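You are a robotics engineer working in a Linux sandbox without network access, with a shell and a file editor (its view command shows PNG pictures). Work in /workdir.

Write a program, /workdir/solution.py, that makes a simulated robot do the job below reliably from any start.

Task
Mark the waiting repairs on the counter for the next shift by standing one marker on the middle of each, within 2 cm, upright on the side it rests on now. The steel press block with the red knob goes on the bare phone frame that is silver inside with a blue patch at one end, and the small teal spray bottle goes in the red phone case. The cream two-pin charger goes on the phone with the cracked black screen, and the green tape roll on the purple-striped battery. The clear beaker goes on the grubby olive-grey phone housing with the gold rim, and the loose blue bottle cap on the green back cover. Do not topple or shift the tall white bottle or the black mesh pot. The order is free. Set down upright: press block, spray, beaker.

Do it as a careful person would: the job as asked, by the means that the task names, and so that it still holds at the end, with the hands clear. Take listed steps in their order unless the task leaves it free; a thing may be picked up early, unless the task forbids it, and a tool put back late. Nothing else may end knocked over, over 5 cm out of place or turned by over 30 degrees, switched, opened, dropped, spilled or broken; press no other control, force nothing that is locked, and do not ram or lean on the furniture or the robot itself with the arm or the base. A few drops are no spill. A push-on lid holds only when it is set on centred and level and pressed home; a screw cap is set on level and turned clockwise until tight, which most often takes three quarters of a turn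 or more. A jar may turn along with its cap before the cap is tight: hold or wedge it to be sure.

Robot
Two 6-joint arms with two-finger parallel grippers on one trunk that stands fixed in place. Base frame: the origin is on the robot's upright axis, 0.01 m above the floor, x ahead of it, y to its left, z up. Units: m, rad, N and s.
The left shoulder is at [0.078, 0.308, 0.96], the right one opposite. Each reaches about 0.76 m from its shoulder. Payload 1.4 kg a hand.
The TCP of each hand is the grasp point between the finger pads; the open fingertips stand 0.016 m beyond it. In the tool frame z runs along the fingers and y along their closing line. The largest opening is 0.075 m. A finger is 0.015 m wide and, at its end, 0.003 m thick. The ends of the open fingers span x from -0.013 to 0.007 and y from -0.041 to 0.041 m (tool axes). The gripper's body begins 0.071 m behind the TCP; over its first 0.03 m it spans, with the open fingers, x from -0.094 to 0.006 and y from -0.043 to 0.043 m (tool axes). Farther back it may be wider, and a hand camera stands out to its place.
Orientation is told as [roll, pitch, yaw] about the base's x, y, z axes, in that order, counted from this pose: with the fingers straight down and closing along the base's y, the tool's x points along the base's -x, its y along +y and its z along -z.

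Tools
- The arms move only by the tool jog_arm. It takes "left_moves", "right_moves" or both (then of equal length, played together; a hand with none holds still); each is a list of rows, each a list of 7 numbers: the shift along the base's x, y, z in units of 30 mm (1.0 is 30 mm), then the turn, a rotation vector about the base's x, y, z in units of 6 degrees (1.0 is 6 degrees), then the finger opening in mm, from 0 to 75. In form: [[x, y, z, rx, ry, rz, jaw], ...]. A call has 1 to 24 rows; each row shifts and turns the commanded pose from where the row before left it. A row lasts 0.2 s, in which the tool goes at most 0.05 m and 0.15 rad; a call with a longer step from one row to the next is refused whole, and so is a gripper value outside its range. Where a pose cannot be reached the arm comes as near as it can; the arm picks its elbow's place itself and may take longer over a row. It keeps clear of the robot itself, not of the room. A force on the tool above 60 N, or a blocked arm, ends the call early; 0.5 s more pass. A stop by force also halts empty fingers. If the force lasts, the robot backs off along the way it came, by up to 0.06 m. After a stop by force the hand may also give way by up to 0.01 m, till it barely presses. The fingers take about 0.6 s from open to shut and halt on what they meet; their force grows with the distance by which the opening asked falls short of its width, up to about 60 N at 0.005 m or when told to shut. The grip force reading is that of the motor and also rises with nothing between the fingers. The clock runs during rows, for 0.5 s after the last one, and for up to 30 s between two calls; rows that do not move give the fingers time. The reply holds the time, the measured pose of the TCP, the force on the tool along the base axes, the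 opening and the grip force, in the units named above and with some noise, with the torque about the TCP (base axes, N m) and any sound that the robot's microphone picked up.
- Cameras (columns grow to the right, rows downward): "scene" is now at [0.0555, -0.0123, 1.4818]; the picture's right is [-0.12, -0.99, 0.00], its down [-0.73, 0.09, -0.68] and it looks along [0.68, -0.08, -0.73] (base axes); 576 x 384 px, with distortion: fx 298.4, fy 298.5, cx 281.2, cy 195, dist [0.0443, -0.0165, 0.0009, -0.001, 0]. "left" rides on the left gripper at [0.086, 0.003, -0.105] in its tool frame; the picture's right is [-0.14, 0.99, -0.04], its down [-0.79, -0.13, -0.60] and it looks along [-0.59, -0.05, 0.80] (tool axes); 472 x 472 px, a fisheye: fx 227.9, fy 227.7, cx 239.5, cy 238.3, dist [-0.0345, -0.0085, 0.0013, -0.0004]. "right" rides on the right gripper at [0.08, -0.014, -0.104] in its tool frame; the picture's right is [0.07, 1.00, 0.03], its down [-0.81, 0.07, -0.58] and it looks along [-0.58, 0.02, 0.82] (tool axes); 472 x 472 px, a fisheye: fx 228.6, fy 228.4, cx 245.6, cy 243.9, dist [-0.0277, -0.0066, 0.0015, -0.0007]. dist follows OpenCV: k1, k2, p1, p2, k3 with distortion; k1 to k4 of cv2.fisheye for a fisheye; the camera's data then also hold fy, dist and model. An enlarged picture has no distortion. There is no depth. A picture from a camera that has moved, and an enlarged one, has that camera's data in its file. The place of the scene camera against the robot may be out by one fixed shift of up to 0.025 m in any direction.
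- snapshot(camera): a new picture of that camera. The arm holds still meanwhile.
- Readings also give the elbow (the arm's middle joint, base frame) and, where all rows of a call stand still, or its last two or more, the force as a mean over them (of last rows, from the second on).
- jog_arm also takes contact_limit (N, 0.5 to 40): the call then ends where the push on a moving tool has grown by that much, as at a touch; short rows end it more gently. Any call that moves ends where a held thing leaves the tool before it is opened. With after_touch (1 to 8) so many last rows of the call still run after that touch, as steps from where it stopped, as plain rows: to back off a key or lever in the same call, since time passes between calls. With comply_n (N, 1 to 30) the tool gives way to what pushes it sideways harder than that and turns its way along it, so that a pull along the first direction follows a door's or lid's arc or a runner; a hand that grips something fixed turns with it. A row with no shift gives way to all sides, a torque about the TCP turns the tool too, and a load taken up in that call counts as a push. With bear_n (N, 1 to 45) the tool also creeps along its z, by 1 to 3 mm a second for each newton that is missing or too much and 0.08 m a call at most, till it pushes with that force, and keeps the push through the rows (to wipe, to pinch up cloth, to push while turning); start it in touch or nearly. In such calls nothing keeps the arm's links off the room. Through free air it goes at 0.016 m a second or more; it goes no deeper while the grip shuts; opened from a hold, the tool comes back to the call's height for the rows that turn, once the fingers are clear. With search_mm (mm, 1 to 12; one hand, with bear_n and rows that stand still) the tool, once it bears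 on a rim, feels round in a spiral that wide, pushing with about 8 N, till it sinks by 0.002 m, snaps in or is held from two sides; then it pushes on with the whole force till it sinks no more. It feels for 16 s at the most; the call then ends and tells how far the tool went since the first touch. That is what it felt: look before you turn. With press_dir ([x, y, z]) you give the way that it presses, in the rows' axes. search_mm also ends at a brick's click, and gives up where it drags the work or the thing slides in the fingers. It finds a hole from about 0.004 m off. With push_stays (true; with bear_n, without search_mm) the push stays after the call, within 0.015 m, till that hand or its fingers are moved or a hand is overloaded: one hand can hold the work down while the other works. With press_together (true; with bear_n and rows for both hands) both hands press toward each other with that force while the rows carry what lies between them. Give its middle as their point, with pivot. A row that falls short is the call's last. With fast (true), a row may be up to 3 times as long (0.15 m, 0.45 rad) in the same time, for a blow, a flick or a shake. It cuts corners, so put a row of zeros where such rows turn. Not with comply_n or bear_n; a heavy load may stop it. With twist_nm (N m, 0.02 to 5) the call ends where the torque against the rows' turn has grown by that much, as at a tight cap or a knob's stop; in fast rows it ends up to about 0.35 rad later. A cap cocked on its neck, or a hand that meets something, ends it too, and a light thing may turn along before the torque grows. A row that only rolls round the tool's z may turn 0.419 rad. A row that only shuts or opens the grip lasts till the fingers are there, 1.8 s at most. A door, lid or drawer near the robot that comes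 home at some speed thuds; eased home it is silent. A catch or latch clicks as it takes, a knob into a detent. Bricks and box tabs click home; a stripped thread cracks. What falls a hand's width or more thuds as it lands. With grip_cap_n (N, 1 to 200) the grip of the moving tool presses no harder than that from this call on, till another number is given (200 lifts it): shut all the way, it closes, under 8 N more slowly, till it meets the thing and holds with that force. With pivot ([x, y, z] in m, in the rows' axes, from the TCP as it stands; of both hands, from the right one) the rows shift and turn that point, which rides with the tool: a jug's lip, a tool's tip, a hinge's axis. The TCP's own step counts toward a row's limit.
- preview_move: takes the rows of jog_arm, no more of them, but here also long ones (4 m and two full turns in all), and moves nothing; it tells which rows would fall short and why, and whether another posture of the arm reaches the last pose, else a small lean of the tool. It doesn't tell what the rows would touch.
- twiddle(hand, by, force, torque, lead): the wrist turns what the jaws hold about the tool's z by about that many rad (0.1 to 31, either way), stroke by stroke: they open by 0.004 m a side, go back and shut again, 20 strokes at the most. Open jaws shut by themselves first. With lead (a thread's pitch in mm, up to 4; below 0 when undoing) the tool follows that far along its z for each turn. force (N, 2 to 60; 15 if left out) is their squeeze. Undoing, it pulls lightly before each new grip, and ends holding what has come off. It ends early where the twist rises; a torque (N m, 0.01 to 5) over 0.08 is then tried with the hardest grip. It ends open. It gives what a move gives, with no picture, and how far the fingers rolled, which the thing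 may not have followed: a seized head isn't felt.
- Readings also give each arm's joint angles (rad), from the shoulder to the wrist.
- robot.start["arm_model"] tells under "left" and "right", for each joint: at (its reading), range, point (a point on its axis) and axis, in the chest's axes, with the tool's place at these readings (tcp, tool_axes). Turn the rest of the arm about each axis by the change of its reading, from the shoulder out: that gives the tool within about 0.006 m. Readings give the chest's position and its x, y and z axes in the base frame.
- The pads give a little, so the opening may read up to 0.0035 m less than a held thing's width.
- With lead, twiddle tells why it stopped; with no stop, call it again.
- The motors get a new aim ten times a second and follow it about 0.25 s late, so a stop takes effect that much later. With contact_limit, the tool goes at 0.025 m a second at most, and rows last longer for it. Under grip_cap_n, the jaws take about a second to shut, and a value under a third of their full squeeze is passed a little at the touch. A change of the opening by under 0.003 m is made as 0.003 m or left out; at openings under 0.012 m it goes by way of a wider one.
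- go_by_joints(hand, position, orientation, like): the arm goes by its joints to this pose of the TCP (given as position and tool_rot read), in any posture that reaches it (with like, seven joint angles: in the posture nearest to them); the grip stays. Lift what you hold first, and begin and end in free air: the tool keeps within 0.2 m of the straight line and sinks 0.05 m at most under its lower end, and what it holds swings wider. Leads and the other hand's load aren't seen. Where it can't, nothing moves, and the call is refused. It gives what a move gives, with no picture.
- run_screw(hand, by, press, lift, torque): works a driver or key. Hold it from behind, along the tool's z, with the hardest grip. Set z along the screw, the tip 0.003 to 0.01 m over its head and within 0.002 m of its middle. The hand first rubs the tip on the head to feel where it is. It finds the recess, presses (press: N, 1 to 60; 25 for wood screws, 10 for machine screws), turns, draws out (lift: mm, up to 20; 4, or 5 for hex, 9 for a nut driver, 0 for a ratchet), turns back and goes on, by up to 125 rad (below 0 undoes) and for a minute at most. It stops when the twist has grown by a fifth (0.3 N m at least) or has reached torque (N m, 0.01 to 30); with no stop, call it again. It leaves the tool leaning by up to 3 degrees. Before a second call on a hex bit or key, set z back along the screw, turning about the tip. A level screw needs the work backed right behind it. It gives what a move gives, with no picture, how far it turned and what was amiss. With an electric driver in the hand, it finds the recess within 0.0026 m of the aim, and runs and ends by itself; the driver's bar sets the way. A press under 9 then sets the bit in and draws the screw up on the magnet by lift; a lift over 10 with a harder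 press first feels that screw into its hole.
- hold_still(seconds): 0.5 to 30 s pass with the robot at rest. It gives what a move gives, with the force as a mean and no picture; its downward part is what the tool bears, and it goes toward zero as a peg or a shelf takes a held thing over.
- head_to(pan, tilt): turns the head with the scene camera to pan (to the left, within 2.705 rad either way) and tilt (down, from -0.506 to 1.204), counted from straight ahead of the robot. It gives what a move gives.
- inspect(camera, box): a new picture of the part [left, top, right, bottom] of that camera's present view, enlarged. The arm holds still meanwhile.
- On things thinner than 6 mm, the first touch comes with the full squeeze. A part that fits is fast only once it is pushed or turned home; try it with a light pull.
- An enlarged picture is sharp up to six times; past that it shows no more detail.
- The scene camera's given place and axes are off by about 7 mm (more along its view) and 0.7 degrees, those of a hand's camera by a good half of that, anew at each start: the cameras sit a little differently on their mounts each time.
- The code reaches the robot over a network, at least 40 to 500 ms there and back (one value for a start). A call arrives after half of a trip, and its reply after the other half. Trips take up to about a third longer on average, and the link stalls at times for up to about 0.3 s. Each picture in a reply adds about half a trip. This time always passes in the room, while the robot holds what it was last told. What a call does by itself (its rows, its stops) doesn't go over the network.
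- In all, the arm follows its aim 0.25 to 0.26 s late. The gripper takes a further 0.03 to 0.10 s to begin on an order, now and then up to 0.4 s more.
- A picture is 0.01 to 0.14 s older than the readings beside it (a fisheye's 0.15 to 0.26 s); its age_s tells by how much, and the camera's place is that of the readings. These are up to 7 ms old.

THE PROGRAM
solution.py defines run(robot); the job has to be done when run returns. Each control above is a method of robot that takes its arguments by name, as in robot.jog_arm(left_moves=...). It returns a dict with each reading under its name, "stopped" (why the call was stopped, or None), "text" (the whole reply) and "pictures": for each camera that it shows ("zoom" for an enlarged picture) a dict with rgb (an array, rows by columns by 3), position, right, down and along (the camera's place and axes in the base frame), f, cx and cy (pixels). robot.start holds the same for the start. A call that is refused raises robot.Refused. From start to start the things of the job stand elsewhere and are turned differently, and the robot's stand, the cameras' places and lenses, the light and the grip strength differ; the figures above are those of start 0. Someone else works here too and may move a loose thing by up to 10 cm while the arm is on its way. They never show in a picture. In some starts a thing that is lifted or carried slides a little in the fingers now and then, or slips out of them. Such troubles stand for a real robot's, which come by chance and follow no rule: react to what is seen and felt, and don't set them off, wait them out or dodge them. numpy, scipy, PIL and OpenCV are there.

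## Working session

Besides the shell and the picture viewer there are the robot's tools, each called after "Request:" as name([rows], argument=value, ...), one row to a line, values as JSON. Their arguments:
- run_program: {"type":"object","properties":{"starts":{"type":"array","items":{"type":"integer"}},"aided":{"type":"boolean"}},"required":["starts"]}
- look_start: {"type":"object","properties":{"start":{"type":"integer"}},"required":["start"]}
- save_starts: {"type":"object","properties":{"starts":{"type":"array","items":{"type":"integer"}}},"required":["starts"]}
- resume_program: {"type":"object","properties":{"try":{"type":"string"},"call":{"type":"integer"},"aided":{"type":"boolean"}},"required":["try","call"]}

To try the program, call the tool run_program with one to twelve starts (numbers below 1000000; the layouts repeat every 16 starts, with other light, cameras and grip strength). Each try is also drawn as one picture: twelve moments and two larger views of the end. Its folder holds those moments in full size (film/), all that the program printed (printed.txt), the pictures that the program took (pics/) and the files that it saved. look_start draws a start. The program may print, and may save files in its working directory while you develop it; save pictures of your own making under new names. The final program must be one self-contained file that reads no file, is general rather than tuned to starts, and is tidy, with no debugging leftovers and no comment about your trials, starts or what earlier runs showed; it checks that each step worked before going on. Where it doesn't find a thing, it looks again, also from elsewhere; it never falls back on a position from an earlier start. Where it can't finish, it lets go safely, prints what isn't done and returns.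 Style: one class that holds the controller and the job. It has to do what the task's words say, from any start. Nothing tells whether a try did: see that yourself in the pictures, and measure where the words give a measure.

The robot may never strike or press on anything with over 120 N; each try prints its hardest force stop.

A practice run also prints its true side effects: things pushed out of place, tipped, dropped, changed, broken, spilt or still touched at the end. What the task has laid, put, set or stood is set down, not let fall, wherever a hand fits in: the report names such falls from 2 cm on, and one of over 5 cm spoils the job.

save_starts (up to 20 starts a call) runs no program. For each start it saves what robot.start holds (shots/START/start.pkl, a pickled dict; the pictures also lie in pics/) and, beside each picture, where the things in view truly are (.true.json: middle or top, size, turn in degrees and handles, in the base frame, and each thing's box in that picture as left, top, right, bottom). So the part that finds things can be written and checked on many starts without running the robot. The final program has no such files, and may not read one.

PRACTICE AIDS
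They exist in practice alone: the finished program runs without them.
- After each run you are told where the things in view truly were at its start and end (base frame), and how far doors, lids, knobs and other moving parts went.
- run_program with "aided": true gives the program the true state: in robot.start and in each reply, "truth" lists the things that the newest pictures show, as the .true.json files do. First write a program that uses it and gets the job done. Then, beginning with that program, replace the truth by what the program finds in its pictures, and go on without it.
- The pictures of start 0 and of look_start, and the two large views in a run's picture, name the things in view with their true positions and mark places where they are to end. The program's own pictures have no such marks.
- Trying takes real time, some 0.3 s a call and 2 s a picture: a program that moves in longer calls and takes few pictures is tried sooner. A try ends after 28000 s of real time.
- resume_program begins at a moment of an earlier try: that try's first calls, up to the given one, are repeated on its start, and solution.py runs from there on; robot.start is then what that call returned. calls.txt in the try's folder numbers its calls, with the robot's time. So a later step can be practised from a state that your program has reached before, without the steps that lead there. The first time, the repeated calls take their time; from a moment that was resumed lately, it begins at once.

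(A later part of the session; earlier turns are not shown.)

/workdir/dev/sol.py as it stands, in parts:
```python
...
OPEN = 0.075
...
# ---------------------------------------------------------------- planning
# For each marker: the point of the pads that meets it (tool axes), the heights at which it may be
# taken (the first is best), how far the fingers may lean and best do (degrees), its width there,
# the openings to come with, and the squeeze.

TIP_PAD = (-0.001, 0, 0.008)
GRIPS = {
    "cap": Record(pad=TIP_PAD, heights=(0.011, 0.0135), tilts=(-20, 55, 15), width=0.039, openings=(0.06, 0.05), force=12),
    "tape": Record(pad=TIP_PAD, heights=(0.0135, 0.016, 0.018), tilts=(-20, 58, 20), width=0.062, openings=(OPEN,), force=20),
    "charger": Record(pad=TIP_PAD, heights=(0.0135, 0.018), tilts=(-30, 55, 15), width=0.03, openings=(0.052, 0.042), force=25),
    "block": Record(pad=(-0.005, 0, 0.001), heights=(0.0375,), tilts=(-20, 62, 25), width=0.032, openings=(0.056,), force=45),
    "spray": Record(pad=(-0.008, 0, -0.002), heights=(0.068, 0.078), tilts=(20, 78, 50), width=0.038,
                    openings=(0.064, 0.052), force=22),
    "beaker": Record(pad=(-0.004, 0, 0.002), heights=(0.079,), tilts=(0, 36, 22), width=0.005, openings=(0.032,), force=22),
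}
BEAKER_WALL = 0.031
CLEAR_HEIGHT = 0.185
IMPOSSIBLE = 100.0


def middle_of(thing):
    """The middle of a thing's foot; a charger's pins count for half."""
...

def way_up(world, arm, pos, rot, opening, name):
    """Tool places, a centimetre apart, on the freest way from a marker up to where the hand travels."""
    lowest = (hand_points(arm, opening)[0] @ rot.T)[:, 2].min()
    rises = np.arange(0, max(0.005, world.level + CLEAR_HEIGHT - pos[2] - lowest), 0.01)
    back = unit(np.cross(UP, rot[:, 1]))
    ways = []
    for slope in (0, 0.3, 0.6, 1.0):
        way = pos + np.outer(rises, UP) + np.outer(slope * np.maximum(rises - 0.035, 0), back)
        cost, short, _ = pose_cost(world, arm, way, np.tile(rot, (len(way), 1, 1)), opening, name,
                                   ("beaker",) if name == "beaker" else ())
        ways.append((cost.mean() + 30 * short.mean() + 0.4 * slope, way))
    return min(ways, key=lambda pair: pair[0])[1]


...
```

```bash
cd /workdir && cat src/30_vision.py
```

```text
# ---------------------------------------------------------------- pictures

def view_of(picture):
    return Record(rgb=picture["rgb"], pos=np.array(picture["position"], float),
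                  axes=np.array([picture["right"], picture["down"], picture["along"]], float),
                  focal=np.array([picture["f"], picture.get("fy", picture["f"])]),
                  centre=np.array([picture["cx"], picture["cy"]]),
                  fisheye=picture["dist"] if picture.get("model") == "fisheye" else None)


def project(view, points):
    local = (points - view.pos) @ view.axes.T
    if view.fisheye is None:
        return local[..., :2] / np.maximum(local[..., 2:], 1e-4) * view.focal + view.centre
    off_axis = np.linalg.norm(local[..., :2], axis=-1, keepdims=True) + 1e-12
    angle = np.minimum(np.arctan2(off_axis, local[..., 2:]), 1.6)
    bent = angle * np.polyval([*view.fisheye[::-1], 1], angle ** 2)
    return local[..., :2] * bent / off_axis * view.focal + view.centre


def sample(image, pixels):
    """Bilinear samples, with bytes scaled to 0..1; zero outside the picture."""
    flat = pixels.reshape(-1, 2).astype(np.float32)
    rows = np.pad(flat, ((0, 1024 - len(flat) % 1024), (0, 0))).reshape(-1, 1024, 2)
    values = cv2.remap(image, rows, None, cv2.INTER_LINEAR) / np.float32(255 if image.dtype == np.uint8 else 1)
    return values.reshape(-1, *image.shape[2:])[:len(flat)].reshape(pixels.shape[:-1] + image.shape[2:])


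def ray_matrix(view):
    """Takes a direction to a pinhole picture's homogeneous pixel."""
    return np.array([[view.focal[0], 0, view.centre[0]], [0, view.focal[1], view.centre[1]], [0, 0, 1]]) @ view.axes


def mosaic(tiles, drop=0.675, ahead=(0.2, 1.25), aside=0.72):
    """Joins enlarged head pictures into one that looks straight down, at about 1 mm a pixel."""
    size = int((ahead[1] - ahead[0]) * 1000), int(aside * 2000)
    view = Record(rgb=np.zeros((*size, 3), np.uint8), pos=tiles[0].pos, fisheye=None,
                  axes=np.array([[0, -1, 0], [-1, 0, 0], [0, 0, -1.0]]),
                  focal=np.full(2, drop * 1000), centre=np.array([aside, ahead[1]]) * 1000)
    depth = np.zeros(size, np.float32)
    for tile in tiles:
        warp = ray_matrix(view) @ np.linalg.inv(ray_matrix(tile))
        rows, columns = np.indices(tile.rgb.shape[:2], np.float32)
        inset = cv2.warpPerspective(np.min([rows, columns, rows[::-1], columns[:, ::-1]], 0), warp, size[::-1])
        warped = cv2.warpPerspective(tile.rgb, warp, size[::-1], flags=cv2.INTER_CUBIC, borderMode=cv2.BORDER_REPLICATE)
        view.rgb = np.where((inset > depth)[..., None], warped, view.rgb)
        depth = np.maximum(depth, inset)
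    return read_colours(view, depth > 0)


def balanced(rgb, shown):
    """Red and blue against green, freed of the camera's cast, and lightness against the counter's wood."""
    red, green, blue = cv2.split(cv2.GaussianBlur(rgb.astype(np.float32) + 6, (0, 0), 0.8))
    a, b, light = np.log(red / green), np.log(blue / green), (red + green + blue) / 3
    woody = shown & (a > 0.2) & (b < -0.3)
    light = light / np.percentile(light[woody if woody.sum() > 500 else shown], 60)
    cast = np.array([0.02, -0.04])
    for width in (0.22, 0.14, 0.1):
        neutral = shown & (light > 1.05) & (np.hypot(a - cast[0], b - cast[1]) < width)
        if neutral.sum() > 200:
            cast = np.array([np.median(a[neutral]), np.median(b[neutral])])
    return a - float(cast[0]), b - float(cast[1]), light


def read_colours(view, shown):
    """Adds a map for each named colour to a view, of which the shown part counts."""
    a, b, light = balanced(view.rgb, shown)
    warm, leafy = (a - b) / 2 ** 0.5, -(a + b) / 6 ** 0.5
    hue, strength = np.degrees(np.arctan2(leafy, warm)), np.hypot(warm, leafy)

    def tone(middle, spread, least):
        off = np.abs((hue - middle + 180) % 360 - 180)
        return ramp(off, spread + 7, spread - 7) * ramp(strength, 0.7 * least, 1.3 * least)

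    def disc(size):
        return cv2.getStructuringElement(cv2.MORPH_ELLIPSE, (size, size))

    grey = ramp(strength, 0.26, 0.15)
    recipes = {
        "solid": lambda: 1 - tone(4, 20, 0.3) * ramp(light, 0.25, 0.4),
        "red": lambda: ramp(a, 0.5, 0.75) * ramp(a + b, 0.3, 0.55),
        "green": lambda: tone(84, 36, 0.19),
        "jade": lambda: tone(132, 25, 0.11),
        "teal": lambda: tone(156, 24, 0.1) * ramp(light, 0.7, 1.0),
        "blue": lambda: tone(181, 20, 0.33),
        "purple": lambda: tone(-115, 32, 0.19),
        "grey": lambda: grey,
        "white": lambda: grey * ramp(light, 0.9, 1.25),
        "cream": lambda: grey * ramp(light, 0.8, 1.15) * ramp(warm, -0.01, 0.025),
        "olive": lambda: (ramp(strength, 0.33, 0.24) * ramp(warm, 0.02, 0.07)
                          * ramp(light, 0.35, 0.5) * ramp(light, 1.4, 1.1)),
        "black": lambda: grey * ramp(light, 0.95, 0.7),
        "dark": lambda: ramp(light, 0.7, 0.45),
        "cool": lambda: ramp(warm, 0.62, 0.15),
        "pale": lambda: ramp(warm, 0.62, 0.15) * ramp(light, 0.35, 0.75),
        "line": lambda: ramp(1 - light / cv2.morphologyEx(light, cv2.MORPH_CLOSE, disc(9)), 0.08, 0.4),
        "streak": lambda: ramp(cv2.morphologyEx(light - warm, cv2.MORPH_TOPHAT, disc(9)), 0.15, 0.5),
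    }
    view.colours = {name: (255 * recipe()).astype(np.uint8) for name, recipe in recipes.items()}
    for name in ("line", "streak", "blue", "purple", "white"):
        view.colours["near " + name] = cv2.GaussianBlur(cv2.dilate(view.colours[name], disc(5)), (0, 0), 1)
    view.colours["shade"] = -np.log(light)
    view.shades = cv2.merge([0.6 * light, warm * np.sqrt(light), 1.5 * leafy * np.sqrt(light)])
    view.shown = cv2.erode(shown.astype(np.float32), disc(5))
    return view


# ---------------------------------------------------------------- fitting models to pictures

def cue_score(view, name, locate):
    """How well the colours suit a model, for each of the placements that locate() makes."""
    total = 0
    for points, colour, weight in MODELS[name].cues:
        pixels = project(view, locate(points))
        shown = sample(view.shown, pixels)
        found = (sample(view.colours[colour], pixels) * shown).sum(-1)
        total = total + weight * found / np.maximum(shown.sum(-1), 0.4 * len(points))
    return total


def search(view, name, spots, count=3):
    """The likeliest upright placements of a thing among the spots, well apart, best first."""
    model = MODELS[name]
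    points, colour, _ = model.cues[0]
    core = points[np.argsort(np.hypot(points[:, 0], points[:, 1]))[:max(12, len(points) // 3)]]
    spots = spots[np.mean([sample(view.colours[colour], project(view, spots + point)) for point in core], 0) > 0.3]
    if not len(spots):
        return []
    scores = np.block([[cue_score(view, name, lambda p: batch[:, None] + p @ yawed(yaw).T)
                        for batch in np.array_split(spots, 1 + len(spots) // 1500)] for yaw in model.yaws])
    best = []
    for _ in range(count):
        yaw, spot = np.unravel_index(scores.argmax(), scores.shape)
        if scores[yaw, spot] < 0.3:
            break
        best.append(new_thing(name, spots[spot], model.yaws[yaw]))
        scores[:, np.linalg.norm(spots - spots[spot], axis=1) < 0.03] = 0
    return best


def contour(eye, corners):
    """The corners of a convex solid that bound it as seen from the eye, in order."""
    along = unit(corners.mean(0) - eye)
    right = unit(np.cross(along, [0.1, 1, 0.2]) + 1e-6)
    local = (corners - eye) @ np.array([right, np.cross(along, right), along]).T
    flat = local[:, :2] / np.maximum(local[:, 2:], 1e-3)
    return corners[cv2.convexHull((1000 * flat).astype(np.float32), returnPoints=False)[:, 0]]


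def trace(loop, step=0.003):
    """Evenly spaced points along a closed line, and its direction at each."""
    closed = np.vstack([loop, loop[:1]])
    run = np.r_[0, np.cumsum(np.linalg.norm(np.diff(closed, axis=0), axis=1))]
    at = np.linspace(0, run[-1], max(12, int(run[-1] / step)), endpoint=False)
    points, ahead = (np.stack([np.interp(s, run, c) for c in closed.T], 1) for s in (at, at + 1e-4))
    return points, unit(ahead - points)


def cover_mask(view, solids, grow=2):
    """Where convex solids hide the picture."""
    mask = np.zeros(view.rgb.shape[:2], np.float32)
    for corners in solids:
        pixels = np.round(project(view, trace(contour(view.pos, corners))[0])).astype(np.int32)
        cv2.fillPoly(mask, [pixels], 1)
        cv2.polylines(mask, [pixels], True, 1, 2 * grow + 1)
    return mask


def solids_of(things):
    return [placed(thing, corners) for thing in things for corners, _ in MODELS[thing.name].parts]


def in_front(view, thing, things):
    """The other things that can hide this one."""
    def distance(t):
        return np.linalg.norm((t.pos - view.pos)[:2])
    return [t for t in things if t.name != thing.name and t.name not in FLATS and t.name != "beaker"
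            and (thing.name in FLATS or distance(t) < distance(thing))]


def outline(view, thing, things=(), weight=1.0):
    """The visible stretches of a thing's outline. Against another thing, any edge will do."""
    stretches = []
    solids = solids_of([thing])
    others = solids_of(in_front(view, thing, things))
    backdrop = cover_mask(view, solids_of([t for t in things if t.name not in (thing.name, "beaker")]), 0)
    for index, (_, colour) in enumerate(MODELS[thing.name].parts):
        if colour is None:
            continue
        own = [] if colour == "line" else solids[:index] + solids[index + 1:]
        points, along = trace(solids[index] if colour == "line" else contour(view.pos, solids[index]))
        if thing.name == "block" and index == 0:
            own = []
        pixels = project(view, points)
        free = sample(view.shown * (1 - cover_mask(view, own + others)), pixels) > 0.9
        backed = (sample(backdrop, pixels) > 0.9) & (colour != "line")
        for chosen, kind in ((free & ~backed, colour), (free & backed, "any")):
            if chosen.any():
                stretches.append(Record(points=points[chosen], along=along[chosen], colour=kind,
                                        weight=weight, name=thing.name))
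    return stretches


def find_edges(view, points, along, colour, reach):
    """Looks across an outline for the true edge: pixels, normals and how clear each edge is."""
    pixels = project(view, points)
    normals = unit(project(view, points + 1e-4 * along) - pixels)[:, ::-1] * [1, -1]
    offsets = np.arange(-reach - 3, reach + 3.1, 0.5)
    across = pixels[:, None] + offsets[:, None] * normals[:, None]
    shades = sample(view.shades, across)
    clarity = 3 * np.linalg.norm(shades[:, 8:-4] - shades[:, 4:-8], axis=-1)
    if colour == "line":
        member, level = sample(view.colours[colour], across), shades[..., 0] + 0.05
        clarity = 2 * member[:, 6:-6] * (1 - level[:, 6:-6] / np.minimum(level[:, :-12], level[:, 12:]))
    elif colour != "any":
        member = sample(view.colours[colour], across)
        clarity *= ramp((member[:, :-12] + member[:, 3:-9] - member[:, 9:-3] - member[:, 12:]) / 2, 0.1, 0.6)
    clarity = clarity * (sample(view.shown, across)[:, 6:-6] > 0.9)
    offsets = offsets[6:-6]
    peaks = (clarity[:, 1:-1] >= clarity[:, :-2]) & (clarity[:, 1:-1] > clarity[:, 2:])
    favour = clarity[:, 1:-1] * peaks * np.exp(-0.7 * (offsets[1:-1] / reach) ** 2)
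    rows, best = np.arange(len(points)), favour.argmax(1) + 1
    before, peak, after = (clarity[rows, best + k] for k in (-1, 0, 1))
    shift = offsets[best] + np.clip(0.25 * (after - before) / (2 * peak - before - after + 1e-6), -0.5, 0.5)
    return pixels + shift[:, None] * normals, normals, ramp(peak, 0.06, 0.3) * (favour.max(1) > 0)


def align(view, stretches, pivot, freedom, reaches, start=None):
    """The motion about the pivot (shift, turn, growth) that lays outlines on the picture's edges.

    freedom holds how large each of its seven numbers is expected to be. Also gives, for each
    thing, the share of its outline that found an edge.
    """
    def moved(points, m):
        return pivot + m[:3] + (1 + m[6]) * (points - pivot) @ turn(m[3:6]).T

    freedom = np.array(freedom, float)
    free = np.flatnonzero(freedom)
    motion = np.zeros(7) if start is None else np.array(start, float)
    if not stretches:
        return motion, {}
    points = np.vstack([s.points for s in stretches])
    names = np.concatenate([[s.name] * len(s.points) for s in stretches])
    weights = np.concatenate([[s.weight] * len(s.points) for s in stretches])
    millimetre = 0.001 * view.focal[0] / np.linalg.norm(points - view.pos, axis=1)
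    weights = weights / np.maximum(1, millimetre / 2) ** 2
    for reach in reaches:
        edges = [find_edges(view, moved(s.points, motion), s.along @ turn(motion[3:6]).T, s.colour, reach)
                 for s in stretches]
        goal, normals, clarity = (np.concatenate(part) for part in zip(*edges))

        def misses(m):
            return ((project(view, moved(points, m)) - goal) * normals).sum(1)

        for softness in (0.5, 0.3, 0.2):
            miss = misses(motion)
            slopes = np.stack([(misses(motion + 1e-5 * np.eye(7)[k]) - miss) / 1e-5 for k in free], 1)
            trust = 0.5 * weights * clarity / (1 + (miss / max(softness * reach, 0.8)) ** 2)
            prior = freedom[free] ** -2.0
            motion[free] -= np.linalg.solve((slopes.T * trust) @ slopes + np.diag(prior),
                                            (slopes.T * trust) @ miss + prior * motion[free])
    met = (np.abs(misses(motion)) < np.maximum(1.8, 1.4 * millimetre)) & (clarity > 0.2)
    return motion, {str(name): float(met[names == name].mean()) for name in set(names)
                    if (names == name).sum() >= 10}


def refine(view, thing, things=(), reaches=(8, 5, 3), growth=0.02):
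    """The thing slid and turned on the counter to suit the picture, with its score and support."""
    for stage in (reaches, reaches[-1:]):
        spin = 0.15 if len(MODELS[thing.name].yaws) > 1 else 0
        motion, support = align(view, outline(view, thing, things), thing.pos,
                                [0.01, 0.01, 0, 0, 0, spin, growth], stage)
        thing = changed(thing, pos=thing.pos + motion[:3], rot=turn(motion[3:6]) @ thing.rot,
                        scale=float(np.clip(thing.scale * (1 + motion[6]), 0.9, 1.1)))
    open_view = changed(view, shown=view.shown * (1 - cover_mask(view, solids_of(in_front(view, thing, things)))))
    return changed(thing, support=support.get(thing.name, 0.0),
                   score=float(cue_score(open_view, thing.name, lambda p: placed(thing, p))))


def detect(view, name, world, near=False):
    """Finds a thing: where the map has it if it is still there, else near there or anywhere on the counter."""
    def merit(thing):
        return thing.score + 0.5 * thing.support

    def seated(thing):
        """Raised along the line of sight onto whatever flat thing lies under it."""
        rise = floor_under(thing, others, world.level) - thing.pos[2]
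        sight = view.pos - placed(thing, MODELS[name].parts[0][0].mean(0))
        return changed(thing, pos=thing.pos + rise * np.r_[sight[:2] / max(sight[2], 0.1), 1])

    known, others = world.things.get(name), [t for t in world.things.values() if t.name != name]
    fits = []
    if known:
        fits.append(seated(refine(view, known, others, growth=0)))
        if fits[0].score > 0.65 and fits[0].support > 0.78:
            return fits[0]
    step = 0.003 if name in ("beaker", "charger") else 0.005
    spots = grid(np.arange(0.3, 1.08 if name in LOOSE_FITS else 0.9, step), np.arange(-0.58, 0.65, step), [world.level])
    if near:
        spots = spots[np.linalg.norm(spots - known.pos, axis=1) < 0.125]
    open_view = view
    if name in FLATS:
        for other in others:
            if other.name in FLATS:
                spots = spots[np.linalg.norm((spots - other.pos)[:, :2], axis=1) > 0.05]
        tall = solids_of([t for t in others if t.name not in FLATS])
        open_view = changed(view, shown=view.shown * (1 - cover_mask(view, tall)))
    for guess in search(open_view, name, spots):
        guess = changed(seated(guess), scale=known.scale if known else 1.0)
        fits.append(seated(refine(view, guess, others, growth=0 if world.scaled else 0.02)))
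    best = max(fits, key=merit, default=None)
    return best if best and merit(best) > 0.95 and best.support > 0.5 else None


def clutter_of(view, things):
    """A view that keeps only a mask of what stands or lies among and behind the mapped things but is none of them."""
    front = min(things, key=lambda t: t.pos[0]).pos + [0.1, 0, 0]
    mask = cv2.medianBlur(view.colours["solid"], 7) * (view.shown > cover_mask(view, solids_of(things), 9))
    mask[int(project(view, front)[1]):] = 0
    return changed(view, rgb=None, colours=None, shades=None, shown=None, mask=cv2.blur(mask, (13, 13)))


def floor_under(thing, things, level):
    """The height on which a thing stands."""
    if thing.name not in FLATS:
        for flat in things:
            if flat.name in FLATS and gap_to(flat, thing.pos * [1, 1, 0] + flat.pos * UP) < 0.002:
                return flat.pos[2] + MODELS[flat.name].seat
    return level


def seen_from(view, pivot, motion):
    """The camera moved so that the still world looks as if it had made the motion."""
    rot = turn(motion[3:6])
    return changed(view, pos=pivot + (view.pos - pivot - motion[:3]) @ rot, axes=view.axes @ rot)


def rough_motion(view, things, pivot, freedom):
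    """The motion of the world about the pivot that best suits the things' colours."""
    rng = np.random.default_rng(0)
    seen = [t for t in things if sample(view.shown, project(view, placed(t, MODELS[t.name].cues[0][0]))).mean() > 0.3]
    mean, spread = np.zeros(6), np.diag(freedom ** 2)
    for _ in range(6):
        tries = rng.multivariate_normal(mean, spread, 400)
        rots = turn(tries[:, 3:]).transpose(0, 2, 1)
        scores = -0.02 * ((tries / freedom) ** 2).sum(1)
        for t in seen:
            scores += cue_score(view, t.name, lambda p: pivot + tries[:, None, :3] + (placed(t, p) - pivot) @ rots)
        elite = tries[np.argsort(-scores)[:30]]
        mean, spread = elite.mean(0), np.cov(elite.T) + 0.15 * spread
    return np.r_[mean, 0]


def register(view, things, pivot, freedom, focus=None):
    """The true place of a hand camera on the map, and each thing's support from there."""
    fits = []
    for motion in (np.zeros(7), rough_motion(view, things, pivot, freedom)):
        for reaches, emphasis in (((10, 7, 4), 1), ((4, 3), 3)):
            there = seen_from(view, pivot, motion)
            stretches = [s for t in things for s in
                         outline(there, t, things, emphasis if t.name == focus else 0.2 if t.name in LOOSE_FITS else 1)]
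            motion, support = align(view, stretches, pivot, [*freedom, 0], reaches, motion)
        fits.append((seen_from(view, pivot, motion), support))
    return max(fits, key=lambda fit: sum(fit[1].values()))
```

```bash
cd /workdir && cat src/40_arm.py dev/hooks.py; cat dev/mk.sh; ls runs | tail -30; tail -30 runs/010_start1/log.txt
```

```text
# ---------------------------------------------------------------- the arm and the gripper

SIDES = {"left": 1, "right": -1}
FINGERS_DOWN = np.diag([-1.0, 1.0, -1.0])
UPPER_ARM, FOREARM, FOREARM_RISE, WRIST_LINK = 0.264, 0.2522, 0.2402, 0.074
TCP_FROM_WRIST = np.array([0.044, 0, 0.1663])
JOINT_LOW = np.array([-1.5, -1.5, 0.33, -1.51, -1.45, -2.02])
JOINT_HIGH = np.array([1.5, 2.0, 2.9, 1.51, 1.45, 2.02])
OPEN = 0.075
FINGER_EDGE = np.array([[0.006, 0.0144, -0.03], [0.006, 0.0064, -0.008], [0.006, 0.0034, 0.012],
                        [0.006, 0.0005, 0.016], [-0.003, 0, 0.016], [-0.047, 0.002, -0.03]])
FINGER_SECTIONS = [(0.016, -0.004, 0.003), (0.004, -0.016, 0.005), (-0.008, -0.027, 0.007), (-0.02, -0.038, 0.011),
                   (-0.035, -0.052, 0.017), (-0.052, -0.07, 0.025), (-0.07, -0.094, 0.028)]


def shoulder(hand):
    return np.array([0.06, 0.3 * SIDES[hand], 0.96])


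def wrist_axes(swing, pitch, aside):
    """The tool's axes before its roll."""
    level = np.array([[0, 0, 1], [0, 1, 0], [-1.0, 0, 0]])
    return yawed(swing) @ turn(np.multiply.outer(pitch, [0, 1, 0])) @ yawed(aside) @ level


def forward(hand, joints):
    """Tool poses for rows of joint angles (swing, shoulder, elbow, wrist pitch, wrist aside, roll)."""
    swing, lean, elbow, bend, aside, roll = joints.T
    slope = lean + elbow - np.pi / 2
    pitch = slope + bend
    out = 0.02 + UPPER_ARM * np.sin(lean) + FOREARM * np.cos(slope - FOREARM_RISE) + WRIST_LINK * np.cos(pitch)
    up = UPPER_ARM * np.cos(lean) - FOREARM * np.sin(slope - FOREARM_RISE) - WRIST_LINK * np.sin(pitch)
    rot = wrist_axes(swing, pitch, aside) @ yawed(roll)
    return shoulder(hand) + np.c_[out * np.cos(swing), out * np.sin(swing), up] + rot @ TCP_FROM_WRIST, rot


def inverse(hand, pos, rot, least_fold=0.0):
    """Joint angles for rows of tool poses; a pose out of reach keeps its axes and falls short."""
    wrist = pos - rot @ TCP_FROM_WRIST - shoulder(hand)
    swing = np.arctan2(wrist[:, 1], wrist[:, 0])
    along = np.einsum("nji,nj->ni", yawed(swing), rot[:, :, 2])
    pitch, aside = np.arctan2(-along[:, 2], along[:, 0]), np.arcsin(np.clip(along[:, 1], -1, 1))
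    across = np.einsum("nji,nj->ni", wrist_axes(swing, pitch, aside), rot[:, :, 0])
    out = np.hypot(wrist[:, 0], wrist[:, 1]) - 0.02 - WRIST_LINK * np.cos(pitch)
    up = wrist[:, 2] + WRIST_LINK * np.sin(pitch)
    fold = np.arccos(np.clip((out ** 2 + up ** 2 - UPPER_ARM ** 2 - FOREARM ** 2) / (2 * UPPER_ARM * FOREARM), -1, 1))
    fold = np.maximum(fold, least_fold)
    lean = np.arctan2(out, up) - np.arctan2(FOREARM * np.sin(fold), UPPER_ARM + FOREARM * np.cos(fold))
    elbow = fold + FOREARM_RISE
    return np.c_[swing, lean, elbow, pitch - lean - elbow + np.pi / 2, aside, np.arctan2(across[:, 1], across[:, 0])]


# An arm's error has nine numbers: what each joint truly stands at beyond its reading, and the
# shift from the base frame to the map.

def on_map(arm, joints, error=None):
    """True tool poses for rows of joint readings."""
    error = arm.error if error is None else error
    pos, rot = forward(arm.hand, joints + error[:6])
    return pos + error[6:], rot


def joints_for(arm, pos, rot):
    """Joint readings that bring the tool as near to rows of true poses as the arm can."""
    least_fold = max(0.06, JOINT_LOW[2] + arm.error[2] - FOREARM_RISE)
    for _ in range(3):
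        wanted = inverse(arm.hand, pos - arm.error[6:], rot, least_fold) - arm.error[:6]
        joints = np.clip(wanted, JOINT_LOW, JOINT_HIGH)
        if np.abs(joints - wanted).max() < 1e-3:
            break
        rot = on_map(arm, joints)[1]
    return joints


def pose_gap(pose, other):
    return np.r_[pose[0] - other[0], turn_vector(pose[1] @ other[1].T)]


def pose_of(arm, error=None):
    """Where the tool truly is."""
    pos, rot = on_map(arm, arm.joints[None], error)
    return pos[0], rot[0]


def error_slopes(arm, error):
    return np.stack([pose_gap(pose_of(arm, error + 1e-5 * e), pose_of(arm, error)) / 1e-5 for e in np.eye(9)], 1)


def learn_error(arm, seen_pose):
    """Kalman update of the arm's error from a tool pose that its camera has measured."""
    noise = np.diag(np.repeat([0.0004, 0.004], 3) ** 2)
    error = arm.error
    for _ in range(3):
        slopes = error_slopes(arm, error)
        gain = arm.doubt @ slopes.T @ np.linalg.inv(slopes @ arm.doubt @ slopes.T + noise)
        error = arm.error + gain @ (pose_gap(seen_pose, pose_of(arm, error)) + slopes @ (error - arm.error))
    arm.error, arm.doubt = error, arm.doubt - gain @ slopes @ arm.doubt


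def leaning(heading, tilt):
    """Tool axes with a level closing line and the fingers leaning out toward the heading."""
    return yawed(heading) @ turn(np.multiply.outer(tilt, [0, -1, 0])) @ FINGERS_DOWN


def finger_points(opening, side):
    """Points on one finger, in tool axes."""
    rows = [[(0.007, 0, z), (0.007, thick, z), (back / 2, 0, z), (back / 2, thick, z), (back, 0.002, z)]
            for z, back, thick in FINGER_SECTIONS]
    return (np.vstack(rows) + [0, opening / 2, 0]) * [1, side, 1]


def finger_outline(opening):
    """The fingers' outline as their own camera sees it, in tool axes."""
    stretches = []
    for side in (1, -1):
        line = ((FINGER_EDGE + [0, opening / 2, 0]) * [1, side, 1])[::-side]
        points, along = trace(line, 0.0015)
        front = points[:, 2] > -0.029
        stretches.append(Record(points=points[front], along=along[front], colour="shade", weight=1, name="fingers"))
    return stretches


def gripper_solids(opening):
    """Convex solids around the gripper as its own camera sees it, in tool axes."""
    fingers = [finger_points(opening, side) for side in (1, -1)]
    body = grid([-0.09, 0.008], [-0.07, 0.07], [-0.14, -0.066])
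    return [part for finger in fingers for part in (finger[:20], finger[15:])] + [body]


def hand_points(arm, opening):
    """Points on the whole hand in tool axes, and the room that each should keep."""
    fingers = np.vstack([finger_points(opening, side) for side in (1, -1)])
    rails = grid([-0.094, -0.069, -0.044, -0.019, 0.006], np.linspace(-0.056, 0.056, 7), [-0.072])
    motor = np.vstack([circle(radius, z, 8) for radius, z in ((0.05, -0.095), (0.032, -0.125), (0.04, -0.166))])
    camera = arm.lens + grid(*[[-0.0115, 0.0115]] * 3) @ arm.lens_axes
    stalk = arm.lens * grid([0.25, 0.5, 0.75], [1], [1])
    points = np.vstack([fingers, rails, motor - [0.044, 0, 0], camera, stalk])
    return points, np.interp(-points[:, 2], [-0.016, 0.03], [0.003, 0.012])



def tool_axes(orientation):
    return Rotation.from_euler("xyz", orientation).as_matrix() @ FINGERS_DOWN


def read_joints(reply, hand):
    swing, lean, _, elbow, bend, aside, roll = reply[f"{hand}_joint angles"]
    side = SIDES[hand]
    return np.array([-side * swing, lean, elbow, bend, side * (aside - np.pi / 2), -side * roll])


def posture(swing, out, up, tilt):
    """Joint angles that hold the tool so far out and up from the shoulder, leaning by the tilt."""
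    joints = inverse("left", shoulder("left") + [[out, 0, up]], leaning([0], [tilt]))[0]
    return np.r_[swing, joints[1:]]


def steps_along(hand, path, pace):
    """Shifts and turns of the tool, none above the pace, that follow a line through joint angles."""
    def steps(marks):
        pos, rot = forward(hand, np.stack([np.interp(marks, np.arange(len(path)), c) for c in path.T], 1))
        return np.diff(pos, axis=0), turn_vector(rot[1:] @ rot[:-1].transpose(0, 2, 1))

    marks = np.linspace(0, len(path) - 1, 20 * len(path))
    rows = np.max([np.linalg.norm(step, axis=1) / most for step, most in zip(steps(marks), pace)], 0)
    clock = np.r_[0, np.cumsum(rows + 1e-9)]
    return steps(np.interp(np.linspace(0, clock[-1], int(clock[-1]) + 2), clock, marks))


# ======================= DEV HOOKS =======================
import pickle as _pk, time as _tm, traceback as _tb, os as _os
np.set_printoptions(precision=1, suppress=True, linewidth=250)
_D = Record(calls=[], log=None, n=0, truth={}, me=None, out='.', depth=0)
_NAMES={'display press block':'block','blue phone frame':'frame','water bottle cap':'cap','phone back cover':'cover','insulating tape':'tape','purple-striped phone battery':'battery','phone charger':'charger','cracked phone':'phone','screen cleaner spray':'spray','phone case':'case','lab beaker':'beaker','old phone housing':'housing','distilled water bottle':'bottle','pen pot':'pot','flat display box':'box'}
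def _L(*a):
    print(f'[{len(_D.calls)}]', *a, file=_D.log); _D.log.flush()
def _draw(view, things, tag, crop=None):
    im = (view.rgb * (0.55 + 0.45 * view.shown[..., None])).astype(np.uint8)
    things = list(things)
    for t in things:
        for s in outline(view, t, things):
            for u, v in project(view, s.points):
                cv2.circle(im, (int(round(u)), int(round(v))), 0, (0, 255, 255), -1)
    im = im[350:1000, 100:1400] if view.fisheye is None else im[::-1, ::-1]
    cv2.imwrite(f'{_D.out}/o{len(_D.calls):03d}_{tag}.png', im[..., ::-1])
class _Tap:
    def __init__(s, robot): s._r = robot; s.start = robot.start; s.Refused = robot.Refused
    def __getattr__(s, name):
        def call(**kw):
            try: r = getattr(s._r, name)(**kw)
            except s.Refused as e:
                _D.calls.append(1); _pk.dump((name, kw, str(e)), _D.rec); _L('REFUSED', name, e); raise
            _D.calls.append(1); _pk.dump((name, kw, dict(r)), _D.rec); _D.rec.flush()
            if 't' in r: _D.last = r
            for t in r.get('truth') or []:
                if t['name'] in _NAMES and 'yaw' in t and t['centre'][2] > 0.77 - 9 * (_NAMES[t['name']] in JOBS) and not (t['name'] == 'phone back cover' and t.get('tilt', 0) > 90): _D.truth[_NAMES[t['name']]] = t
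            if r.get('stopped'): _L('STOPPED', r['stopped'])
            extra = [l for l in r.get('text', '').split('\n') if l and not l.startswith(('t:', 'left_', 'right_', 'chest', 'head', 'left joints', 'right joints'))]
            if extra and name in ('jog_arm', 'go_by_joints'): _L('   TEXT', ' | '.join(extra)[:300])
            return r
        return call
def _st(arm):
    p, R = pose_of(arm); w = _D.me.world
    lag = forward(arm.hand, np.reshape(arm.aim, (1, 6)))[0][0] - forward(arm.hand, arm.joints[None])[0][0]
    s = f"{arm.hand[0]} at{(p - w.level * UP) * 1e3} lag{lag * 1e3} w{arm.width * 1e3:.1f} g{_D.last[arm.hand + '_grip_force']} F{np.array(_D.last[arm.hand + '_wrist_force'])} el{arm.joints[2]:.2f}"
    if arm.load:
        t = carried(arm.load, p, R); s += f" foot{(t.pos[2] - w.level) * 1e3:.1f} tilt{np.degrees(np.arccos(min(1, t.rot[2, 2]))):.1f}"
    return s
def _wrap(obj, name, after=None, before=None):
    space = obj if isinstance(obj, dict) else None
    f = space[name] if space else getattr(obj, name)
    def g(*a, **k):
        if before: before(*a, **k)
        r = f(*a, **k)
        if after: after(r, *a, **k)
        return r
    if space: space[name] = g
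    else: setattr(obj, name, g)
def _a_register(r, view, things, pivot, freedom, focus=None, *a, **k):
    v, sup = r; R = v.axes.T @ view.axes
    _L('  reg', focus, 'd', (v.pos + R @ (pivot - view.pos) - pivot) * 1e3, np.degrees(turn_vector(R)), 'sd', freedom[:3] * 1e3, ' '.join(f'{k[:3]}{x * 100:.0f}' for k, x in sorted(sup.items())))
    _draw(v, things, 'reg_' + str(focus))
def _a_refine(r, view, thing, *a, **k):
    if view.fisheye is not None: _L('  refine', thing.name, (r.pos - thing.pos) * 1e3, f'sup{r.support:.2f} sc{r.score:.2f}')
def _a_align(r, view, stretches, *a, **k):
    me = _D.me
    if stretches and any(view.pos is arm.lens for arm in me.arms):
        _L('  inhand', r[0][:3] * 1e3, np.degrees(r[0][3:6]), r[1])
def _a_load(r, me, arm, view):
    _draw(view, [arm.load], 'load'); t = _D.truth.get(arm.load.name)
    _L('  load', _st(arm), '' if t is None else f"TRUE foot {(t['foot_top_z'][0] - _D.truth['case']['foot_top_z'][0]) * 1e3:.0f} tilt {t.get('tilt')}")
def _a_head(r, *a, **k): _D.head = r
def _a_survey(r, me, *a, **k):
    T = me.world.things
    _L('SURVEY', f'cpu{_tm.process_time():.0f} mem{__import__("resource").getrusage(0).ru_maxrss >> 10} level {me.world.level:.4f}', 'missing', me.world.unseen, ' '.join(f"{n[:3]}{getattr(t, 'score', 0) * 100:.0f}/{getattr(t, 'support', 0) * 100:.0f}" for n, t in T.items()))
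    _L('   miss', ' '.join(f'{n[:3]}{me.miss(n) * 1e3:.0f}' for n in JOBS), 'TRUE' if _D.truth else '', ' '.join(f"{n[:3]}{np.hypot(*np.subtract(_D.truth[n]['centre'], _D.truth[j]['centre'])[:2]) * 1e3:.0f}" for n, j in JOBS.items() if n in _D.truth and j in _D.truth))
    _draw(_D.head, T.values(), 'survey')
def _a_plan(p, world, arms, name, *a, **k):
    hd = lambda R: np.degrees(np.arctan2(-R[0, 1], R[1, 1]))
    _L(' plan', name, None if p is None else f"{p.arm.hand} tilt{np.degrees(np.arcsin(-p.grasp.rot[2, 0])):.0f} h{hd(p.grasp.rot):.0f}>{hd(p.setting.rot):.0f} at{(p.grasp.pos - world.level * UP) * 1e3} open{p.grasp.opening} cost {p.grasp.cost:.1f},{p.setting.cost:.1f},{p.cost:.1f} err{np.degrees(p.arm.error[:6])}{p.arm.error[6:] * 1e3}")
_G = globals()
_wrap(_G, 'register', _a_register); _wrap(_G, 'refine', _a_refine); _wrap(_G, 'align', _a_align); _wrap(_G, 'best_plan', _a_plan)
_wrap(RepairMarker, 'follow', lambda r, me, arm, *a, **k: _L('    ', _st(arm)))
_wrap(RepairMarker, 'check_load', _a_load); _wrap(RepairMarker, 'head_view', _a_head); _wrap(RepairMarker, 'survey', _a_survey)
_wrap(RepairMarker, 'note', None, lambda me, *a: setattr(_D, 'me', me))
for _n in [n for n in vars(RepairMarker) if n not in ('__init__', 'note', 'follow', 'move', 'miss', 'hand_view', 'head_view', 'check_load', 'survey', 'look', 'swing_to', 'aim_for', 'park', 'check', 'worked', 'confirm', 'track', 'set_jaw', 'find_unseen', 'unload', 'next_plan', 'bring') and callable(vars(RepairMarker)[n])]:
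    _wrap(RepairMarker, _n, None, lambda me, *a, _n=_n, **k: _L(_n.upper() if _n in ('pick', 'deliver', 'withdraw') else '  ' + _n, *[x for x in a if isinstance(x, (str, float, int))]))
for _n in ('look', 'survey'):
    _wrap(RepairMarker, _n, None, lambda me, *a, _n=_n, **k: _pk.dump(('state', _n, (len(_D.calls), {k: v for k, v in vars(me).items() if k != 'robot'}, a, k)), _D.rec))
_wrap(RepairMarker, 'follow', lambda r, me, arm, *a, **k: _pk.dump(('lag', arm.hand, (arm.aim, arm.joints, arm.load and arm.load.name)), _D.rec))
_run = run
_print = print
def print(*a, **k):
    if 'file' not in k: _L('PRINT', *a)
    _print(*a, **k)
def run(robot, out='.'):
    _D.out = out; _D.log = open(out + '/log.txt', 'w'); _D.rec = open(out + '/rec.pkl' if out == '.' else _os.devnull, 'wb'); _D.calls.clear(); _D.last = robot.start
    _pk.dump(dict(robot.start), _D.rec)
    try: _run(_Tap(robot))
    except Exception:
        _L(_tb.format_exc()); raise
#!/bin/sh
# mk.sh [d]: writes solution.py (with dev hooks if d)
cd /workdir && cat src/[0-9]*.py > dev/sol.py && cat dev/sol.py dev/hooks.py > dev/sold.py
if [ "$1" = d ]; then cp dev/sold.py solution.py; else cp dev/sol.py solution.py; fi
python -c "import ast;ast.parse(open('/workdir/solution.py').read())"
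005_start11
005_start2
005_start3
005_start4
005_start5
005_start6
005_start7
005_start8
005_start9
006_start1
007_start1
008_start0
009_start1
009_start2
009_start3
009_start4
009_start5
009_start6
009_start7
009_start8
010_start1
010_start10
010_start11
010_start12
010_start13
010_start14
010_start15
010_start20
010_start5
010_start9
  File "solution.py", line 1344, in g
    r = f(*a, **k)
  File "solution.py", line 1288, in mark_repairs
    self.bring(plan.arm, plan.name)
    ~~~~~~~~~~^^^^^^^^^^^^^^^^^^^^^
  File "solution.py", line 1252, in bring
    self.worked(lambda: self.deliver(arm, JOBS[name]), name)
    ~~~~~~~~~~~^^^^^^^^^^^^^^^^^^^^^^^^^^^^^^^^^^^^^^^^^^^^^
  File "solution.py", line 1242, in worked
    step()
    ~~~~^^
  File "solution.py", line 1252, in <lambda>
    self.worked(lambda: self.deliver(arm, JOBS[name]), name)
                        ~~~~~~~~~~~~^^^^^^^^^^^^^^^^^
  File "solution.py", line 1344, in g
    r = f(*a, **k)
  File "solution.py", line 1196, in deliver
    view = self.look(arm, target)
  File "solution.py", line 1344, in g
    r = f(*a, **k)
  File "solution.py", line 1092, in look
    self.check_load(arm, view)
    ~~~~~~~~~~~~~~~^^^^^^^^^^^
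  File "solution.py", line 1344, in g
    r = f(*a, **k)
  File "solution.py", line 1110, in check_load
    motion, support = align(view, outline(view, load, weight=grip.clearness), pad,
                                                             ^^^^^^^^^^^^^^
AttributeError: 'types.SimpleNamespace' object has no attribute 'clearness'
```

```bash
cd /workdir && python - <<'E'
import re
s=open('src/50_plan.py').read()
a=s.index('# For each marker: the point'); b=s.index('BEAKER_WALL = ')
new='''# For each marker: the point of the pads that meets it (tool axes), the heights at which it may be
# taken (the first is best), how far the fingers may lean and best do (degrees), its width there,
# the openings to come with, the squeeze, and how clearly its outline shows between the fingers.

TIP_PAD = (-0.001, 0, 0.008)
GRIPS = {
    "cap": Record(pad=TIP_PAD, heights=(0.011, 0.0135), tilts=(-20, 55, 15),
                  width=0.039, openings=(0.06, 0.05), force=12, clearness=1),
    "tape": Record(pad=TIP_PAD, heights=(0.0135, 0.016, 0.018), tilts=(-20, 58, 20),
                   width=0.062, openings=(OPEN,), force=20, clearness=1),
    "charger": Record(pad=TIP_PAD, heights=(0.0135, 0.018), tilts=(-30, 55, 15),
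                      width=0.03, openings=(0.052, 0.042), force=25, clearness=0.1),
    "block": Record(pad=(-0.005, 0, 0.001), heights=(0.0375,), tilts=(-20, 62, 25),
                    width=0.032, openings=(0.056,), force=45, clearness=0.02),
    "spray": Record(pad=(-0.008, 0, -0.002), heights=(0.068, 0.078), tilts=(20, 78, 50),
                    width=0.038, openings=(0.064, 0.052), force=22, clearness=1),
    "beaker": Record(pad=(-0.004, 0, 0.002), heights=(0.079,), tilts=(0, 36, 22),
                     width=0.005, openings=(0.032,), force=22, clearness=0.05),
}
'''
s=s[:a]+new+s[b:]
s=s.replace('\n\n\n\ndef way_up','\n\n\ndef way_up')
open('src/50_plan.py','w').write(s)
E
sh dev/mk.sh d; python -m pyflakes dev/sol.py 2>&1 | head; grep -v '^  File\|^    [~a-z ]' runs/010_start1/log.txt | cut -c1-220 | tail -40
```

```text
python3.13: No module named pyflakes
[0]   work
[0]   mark_repairs
[0]   find_fingers
[2]      l at[378.4 332.2 280.5] lag[-0.  -0.3 -0.5] w75.0 g0.1 F[-0.2 -0.4  0.6] el2.19
[3]   inhand [-5.5 -2.2  0.3] [0. 0. 0.] {'fingers': 0.9433962264150944}
[4]   find_fingers
[6]      r at[ 378.3 -331.3  278.5] lag[ 0.1 -0.6  1.5] w75.0 g0.1 F[1.3 0.8 1.3] el2.19
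[7]   inhand [ 1.2 -0.3 -2.6] [0. 0. 0.] {'fingers': 0.9748427672955975}
[15] SURVEY cpu19 mem240 level 0.7976 missing set() spr96/100 blo91/89 cap100/100 tap100/79 bot100/96 pot72/69 cas89/95 cov94/88 bat95/100 fra81/94 hou97/97 box74/81 pho99/98 cha99/78 bea89/95
[15]    miss bea149 tap170 cap104 spr175 cha207 blo94 TRUE bea144 tap170 cap102 spr175 cha209 blo93
[15]  plan beaker left tilt24 h-24>-2 at[502.6 153.9  79.3] open0.032 cost 0.0,0.0,0.7 err[0. 0. 0. 0. 0. 0.][0. 0. 0.]
[15] PICK beaker
[15]   look_out -0.2545123707811984
[17]      l at[378.6 217.4 267.6] lag[ 0.8 -0.5  4.8] w75.0 g0.0 F[ 0.5  0.7 -1.3] el1.47
[18]   reg None d [-7.1 14.2 -1.1] [0.2 1.2 1.3] sd [16.3 15.5 17.9] bat100 bea22 blo72 bot65 box78 cap92 cas96 cha61 cov86 fra98 hou100 pho100 pot61 spr100 tap82
[18]  plan beaker left tilt24 h-24>-2 at[502.6 153.9  79.3] open0.032 cost 0.0,0.0,0.7 err[ 0.6 -0.1  0.3  1.   0.2 -0.7][-2.8  9.4  0.9]
[19]      l at[498.5 157.3 203. ] lag[ 4.1 -3.4 -3.7] w75.0 g0.1 F[-4.6  2.4 -2.9] el1.00
[20]   reg beaker d [ 1.5 -1.5 -3.5] [0.  0.  0.2] sd [ 7.   9.7 10.9] bat100 bea73 blo72 bot64 box73 cap84 cas100 cha59 cov88 fra100 hou94 pho100 pot71 spr99 tap75
[20]  plan beaker left tilt24 h-24>-2 at[502.6 153.9  79.3] open0.032 cost 0.0,0.0,0.7 err[ 0.5  0.4  0.2  0.6  0.4 -1. ][-3.4  9.5  0.7]
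[21]      l at[502.7 155.2 133.7] lag[-0.2 -1.2  5.7] w32.3 g0.0 F[ 6.2 -1.9  1.2] el1.26
[22]   reg beaker d [ 0.4 -0.9 -1.2] [ 0.   0.  -0.2] sd [4.7 5.8 6.4] bat100 bea69 blo77 bot66 box73 cap90 cas94 cha58 cov84 fra90 hou88 pho100 pot74 spr100 tap72
[23]      l at[502.  155.8 123. ] lag[ 0.5 -1.8  6.4] w32.3 g0.1 F[ 5.3 -2.6  0.4] el1.30
[23]   settle 0.003
[24]      l at[502.  153.1 131.2] lag[ 1.  -0.9  8.3] w32.3 g0.1 F[ 0.3 -0.3 -0.7] el1.30
[25]      l at[504.4 153.6  85.5] lag[-1.7  0.3 -6.2] w32.3 g0.0 F[-0.6  0.6  1.6] el1.45
[26]   reg beaker d [0.7 0.1 1.5] [ 0.  -0.2 -0.2] sd [4.3 5.1 5.6] bat100 bea54 blo42 bot67 box60 cap82 cas44 cha76 cov76 fra67 hou100 pho91 pot61 spr100 tap80
[26]   refine frame [0.9 0.6 0. ] sup0.70 sc0.48
[26]   settle
[27]      l at[503.6 154.2  82. ] lag[-2.8  0.2 -6.5] w32.3 g0.0 F[-1.   0.3  2.3] el1.45
[28]      l at[502.4 153.6  80.8] lag[-2.6  0.5 -7.2] w32.3 g0.0 F[-0.3  1.1  1.9] el1.46
[29]      l at[501.6 153.1  79. ] lag[-1.8  1.1 -5.3] w6.1 g25.6 F[-1.2  0.3  1.5] el1.46
[29] DELIVER housing
[29]   carry
[30]      l at[498.9 153.8  95.6] lag[ 2.6 -0.7  9.4] w5.3 g21.0 F[-1.5  1.5 -2.4] el1.39 foot16.5 tilt1.5
[30]   settle 0.004
[31]      l at[501.6 153.9 107.2] lag[ 2.3 -1.5 12.9] w5.3 g21.4 F[ 0.3  1.3 -3.2] el1.36 foot28.1 tilt0.7
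[32] Traceback (most recent call last):
    RepairMarker(robot).work()
AttributeError: 'types.SimpleNamespace' object has no attribute 'clearness'
```

Request:
run_program(starts=[1,9], aided=true)

```text
start 1: the program ran to its end; ended at 409 s after 280 calls; force stops 0; side effects: none; picture: runs/011_start1/film.png
truly, at the start (base frame, m): display press block middle [0.616, 0.128, 0.825], turned -103.0 degrees; blue phone frame middle [0.709, 0.13, 0.803], turned 8.0 degrees; water bottle cap middle [0.587, -0.264, 0.808], turned -64.0 degrees; phone back cover middle [0.604, -0.365, 0.803], turned -82.0 degrees; insulating tape middle [0.737, -0.383, 0.809], turned 74.0 degrees; purple-striped phone battery middle [0.761, -0.215, 0.802], turned 0.0 degrees; phone charger middle [0.533, -0.27, 0.812], turned -91.0 degrees; cracked phone middle [0.579, -0.066, 0.804], turned -91.0 degrees; screen cleaner spray middle [0.567, 0.021, 0.861], turned 31.0 degrees; phone case middle [0.722, -0.06, 0.805], turned 5.0 degrees; lab beaker middle [0.523, 0.172, 0.847], turned -115.0 degrees; old phone housing middle [0.541, 0.315, 0.803], turned -96.0 degrees; distilled water bottle middle [0.897, -0.107, 0.887], turned -47.0 degrees; pen pot middle [0.782, 0.349, 0.85], turned 153.0 degrees; square brass spacer middle [0.163, 0.587, 0.802], turned -7.0 degrees; display flex cable middle [0.234, 0.638, 0.8], turned -87.0 degrees
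truly, at the end (base frame, m): display press block middle [0.711, 0.131, 0.83], turned -102.0 degrees; blue phone frame middle [0.71, 0.13, 0.803], turned 8.0 degrees; water bottle cap middle [0.607, -0.366, 0.814], turned -70.0 degrees; phone back cover middle [0.604, -0.365, 0.803], turned -82.0 degrees; insulating tape middle [0.758, -0.216, 0.814], turned 67.0 degrees; purple-striped phone battery middle [0.761, -0.215, 0.802], turned 0.0 degrees; phone charger middle [0.577, -0.074, 0.82], turned -158.0 degrees; cracked phone middle [0.579, -0.066, 0.804], turned -91.0 degrees; screen cleaner spray middle [0.722, -0.06, 0.862], turned 18.0 degrees; phone case middle [0.722, -0.06, 0.805], turned 5.0 degrees; lab beaker middle [0.546, 0.32, 0.852], turned -97.0 degrees; old phone housing middle [0.541, 0.315, 0.803], turned -96.0 degrees; distilled water bottle middle [0.897, -0.107, 0.887], turned -47.0 degrees; pen pot middle [0.782, 0.349, 0.85], turned 153.0 degrees; square brass spacer middle [0.163, 0.587, 0.802], turned -7.0 degrees; charging board middle [0.144, 0.612, 0.801], turned -27.0 degrees
truly, parts that move: spray button slides from 0 (shut) to 5 (open) mm: -0 at the start, -0 to -0 on the way, -0 at the end; drawer lock turns from 0 (shut) to 90 (open) degrees: -0 at the start, -0 to -0 on the way, -0 at the end; top drawer slides from 0 (shut) to 320 (open) mm: 0 at the start, 0 to 0 on the way, 0 at the end; pull-out work tray slides from 0 (shut) to 318 (open) mm: 0 at the start, 0 to 0 on the way, 0 at the end
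All six markers stand on their repairs.

start 9: the program ran to its end; ended at 416 s after 270 calls; force stops 0; side effects: none; picture: runs/011_start9/film.png
truly, at the start (base frame, m): display press block middle [0.548, 0.124, 0.832], turned 96.0 degrees; blue phone frame middle [0.646, 0.147, 0.811], turned 169.0 degrees; water bottle cap middle [0.523, -0.268, 0.815], turned -50.0 degrees; phone back cover middle [0.532, -0.353, 0.81], turned -92.0 degrees; insulating tape middle [0.672, -0.34, 0.817], turned 164.0 degrees; purple-striped phone battery middle [0.679, -0.225, 0.809], turned 84.0 degrees; phone charger middle [0.436, -0.268, 0.819], turned -86.0 degrees; cracked phone middle [0.519, -0.058, 0.811], turned -95.0 degrees; screen cleaner spray middle [0.476, 0.05, 0.869], turned 17.0 degrees; phone case middle [0.66, -0.067, 0.812], turned 0.0 degrees; lab beaker middle [0.464, 0.14, 0.855], turned -73.0 degrees; old phone housing middle [0.475, 0.29, 0.811], turned 178.0 degrees; distilled water bottle middle [0.839, -0.11, 0.895], turned -130.0 degrees; pen pot middle [0.74, 0.352, 0.853], turned 28.0 degrees; camera module middle [0.478, -0.189, 0.822], turned -20.0 degrees; spray button middle [0.476, 0.05, 0.942], slid to -0.0 (shut 0.0, open 0.005)
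truly, at the end (base frame, m): display press block middle [0.645, 0.148, 0.838], turned 105.0 degrees; blue phone frame middle [0.646, 0.147, 0.811], turned 170.0 degrees; water bottle cap middle [0.531, -0.355, 0.821], turned 4.0 degrees; phone back cover middle [0.532, -0.354, 0.81], turned -92.0 degrees; insulating tape middle [0.678, -0.224, 0.821], turned 159.0 degrees; purple-striped phone battery middle [0.68, -0.225, 0.809], turned 84.0 degrees; phone charger middle [0.517, -0.058, 0.827], turned 179.0 degrees; cracked phone middle [0.519, -0.058, 0.811], turned -95.0 degrees; screen cleaner spray middle [0.66, -0.069, 0.87], turned -4.0 degrees; phone case middle [0.66, -0.067, 0.812], turned 0.0 degrees; lab beaker middle [0.489, 0.299, 0.858], turned -3.0 degrees; old phone housing middle [0.493, 0.291, 0.811], turned -177.0 degrees; distilled water bottle middle [0.839, -0.11, 0.895], turned -130.0 degrees; pen pot middle [0.74, 0.352, 0.853], turned 28.0 degrees; crumpled clear wrapper middle [0.105, 0.66, 0.814], its own corners [[0.041, 0.707, 0.815], [0.083, 0.641, 0.84], [0.171, 0.613, 0.814], [0.126, 0.669, 0.835]], 80% lying open; display flex cable middle [0.209, 0.66, 0.808], turned -90.0 degrees
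truly, parts that move: spray button slides from 0 (shut) to 5 (open) mm: -0 at the start, -0 to -0 on the way, -0 at the end; charger power button slides from 0 (shut) to 3 (open) mm: -0 at the start, -0 to -0 on the way, -0 at the end; drawer lock turns from 0 (shut) to 90 (open) degrees: -0 at the start, -0 to -0 on the way, -0 at the end; pull-out work tray slides from 0 (shut) to 318 (open) mm: 0 at the start, 0 to 0 on the way, 0 at the end
All six markers stand on their repairs.
```

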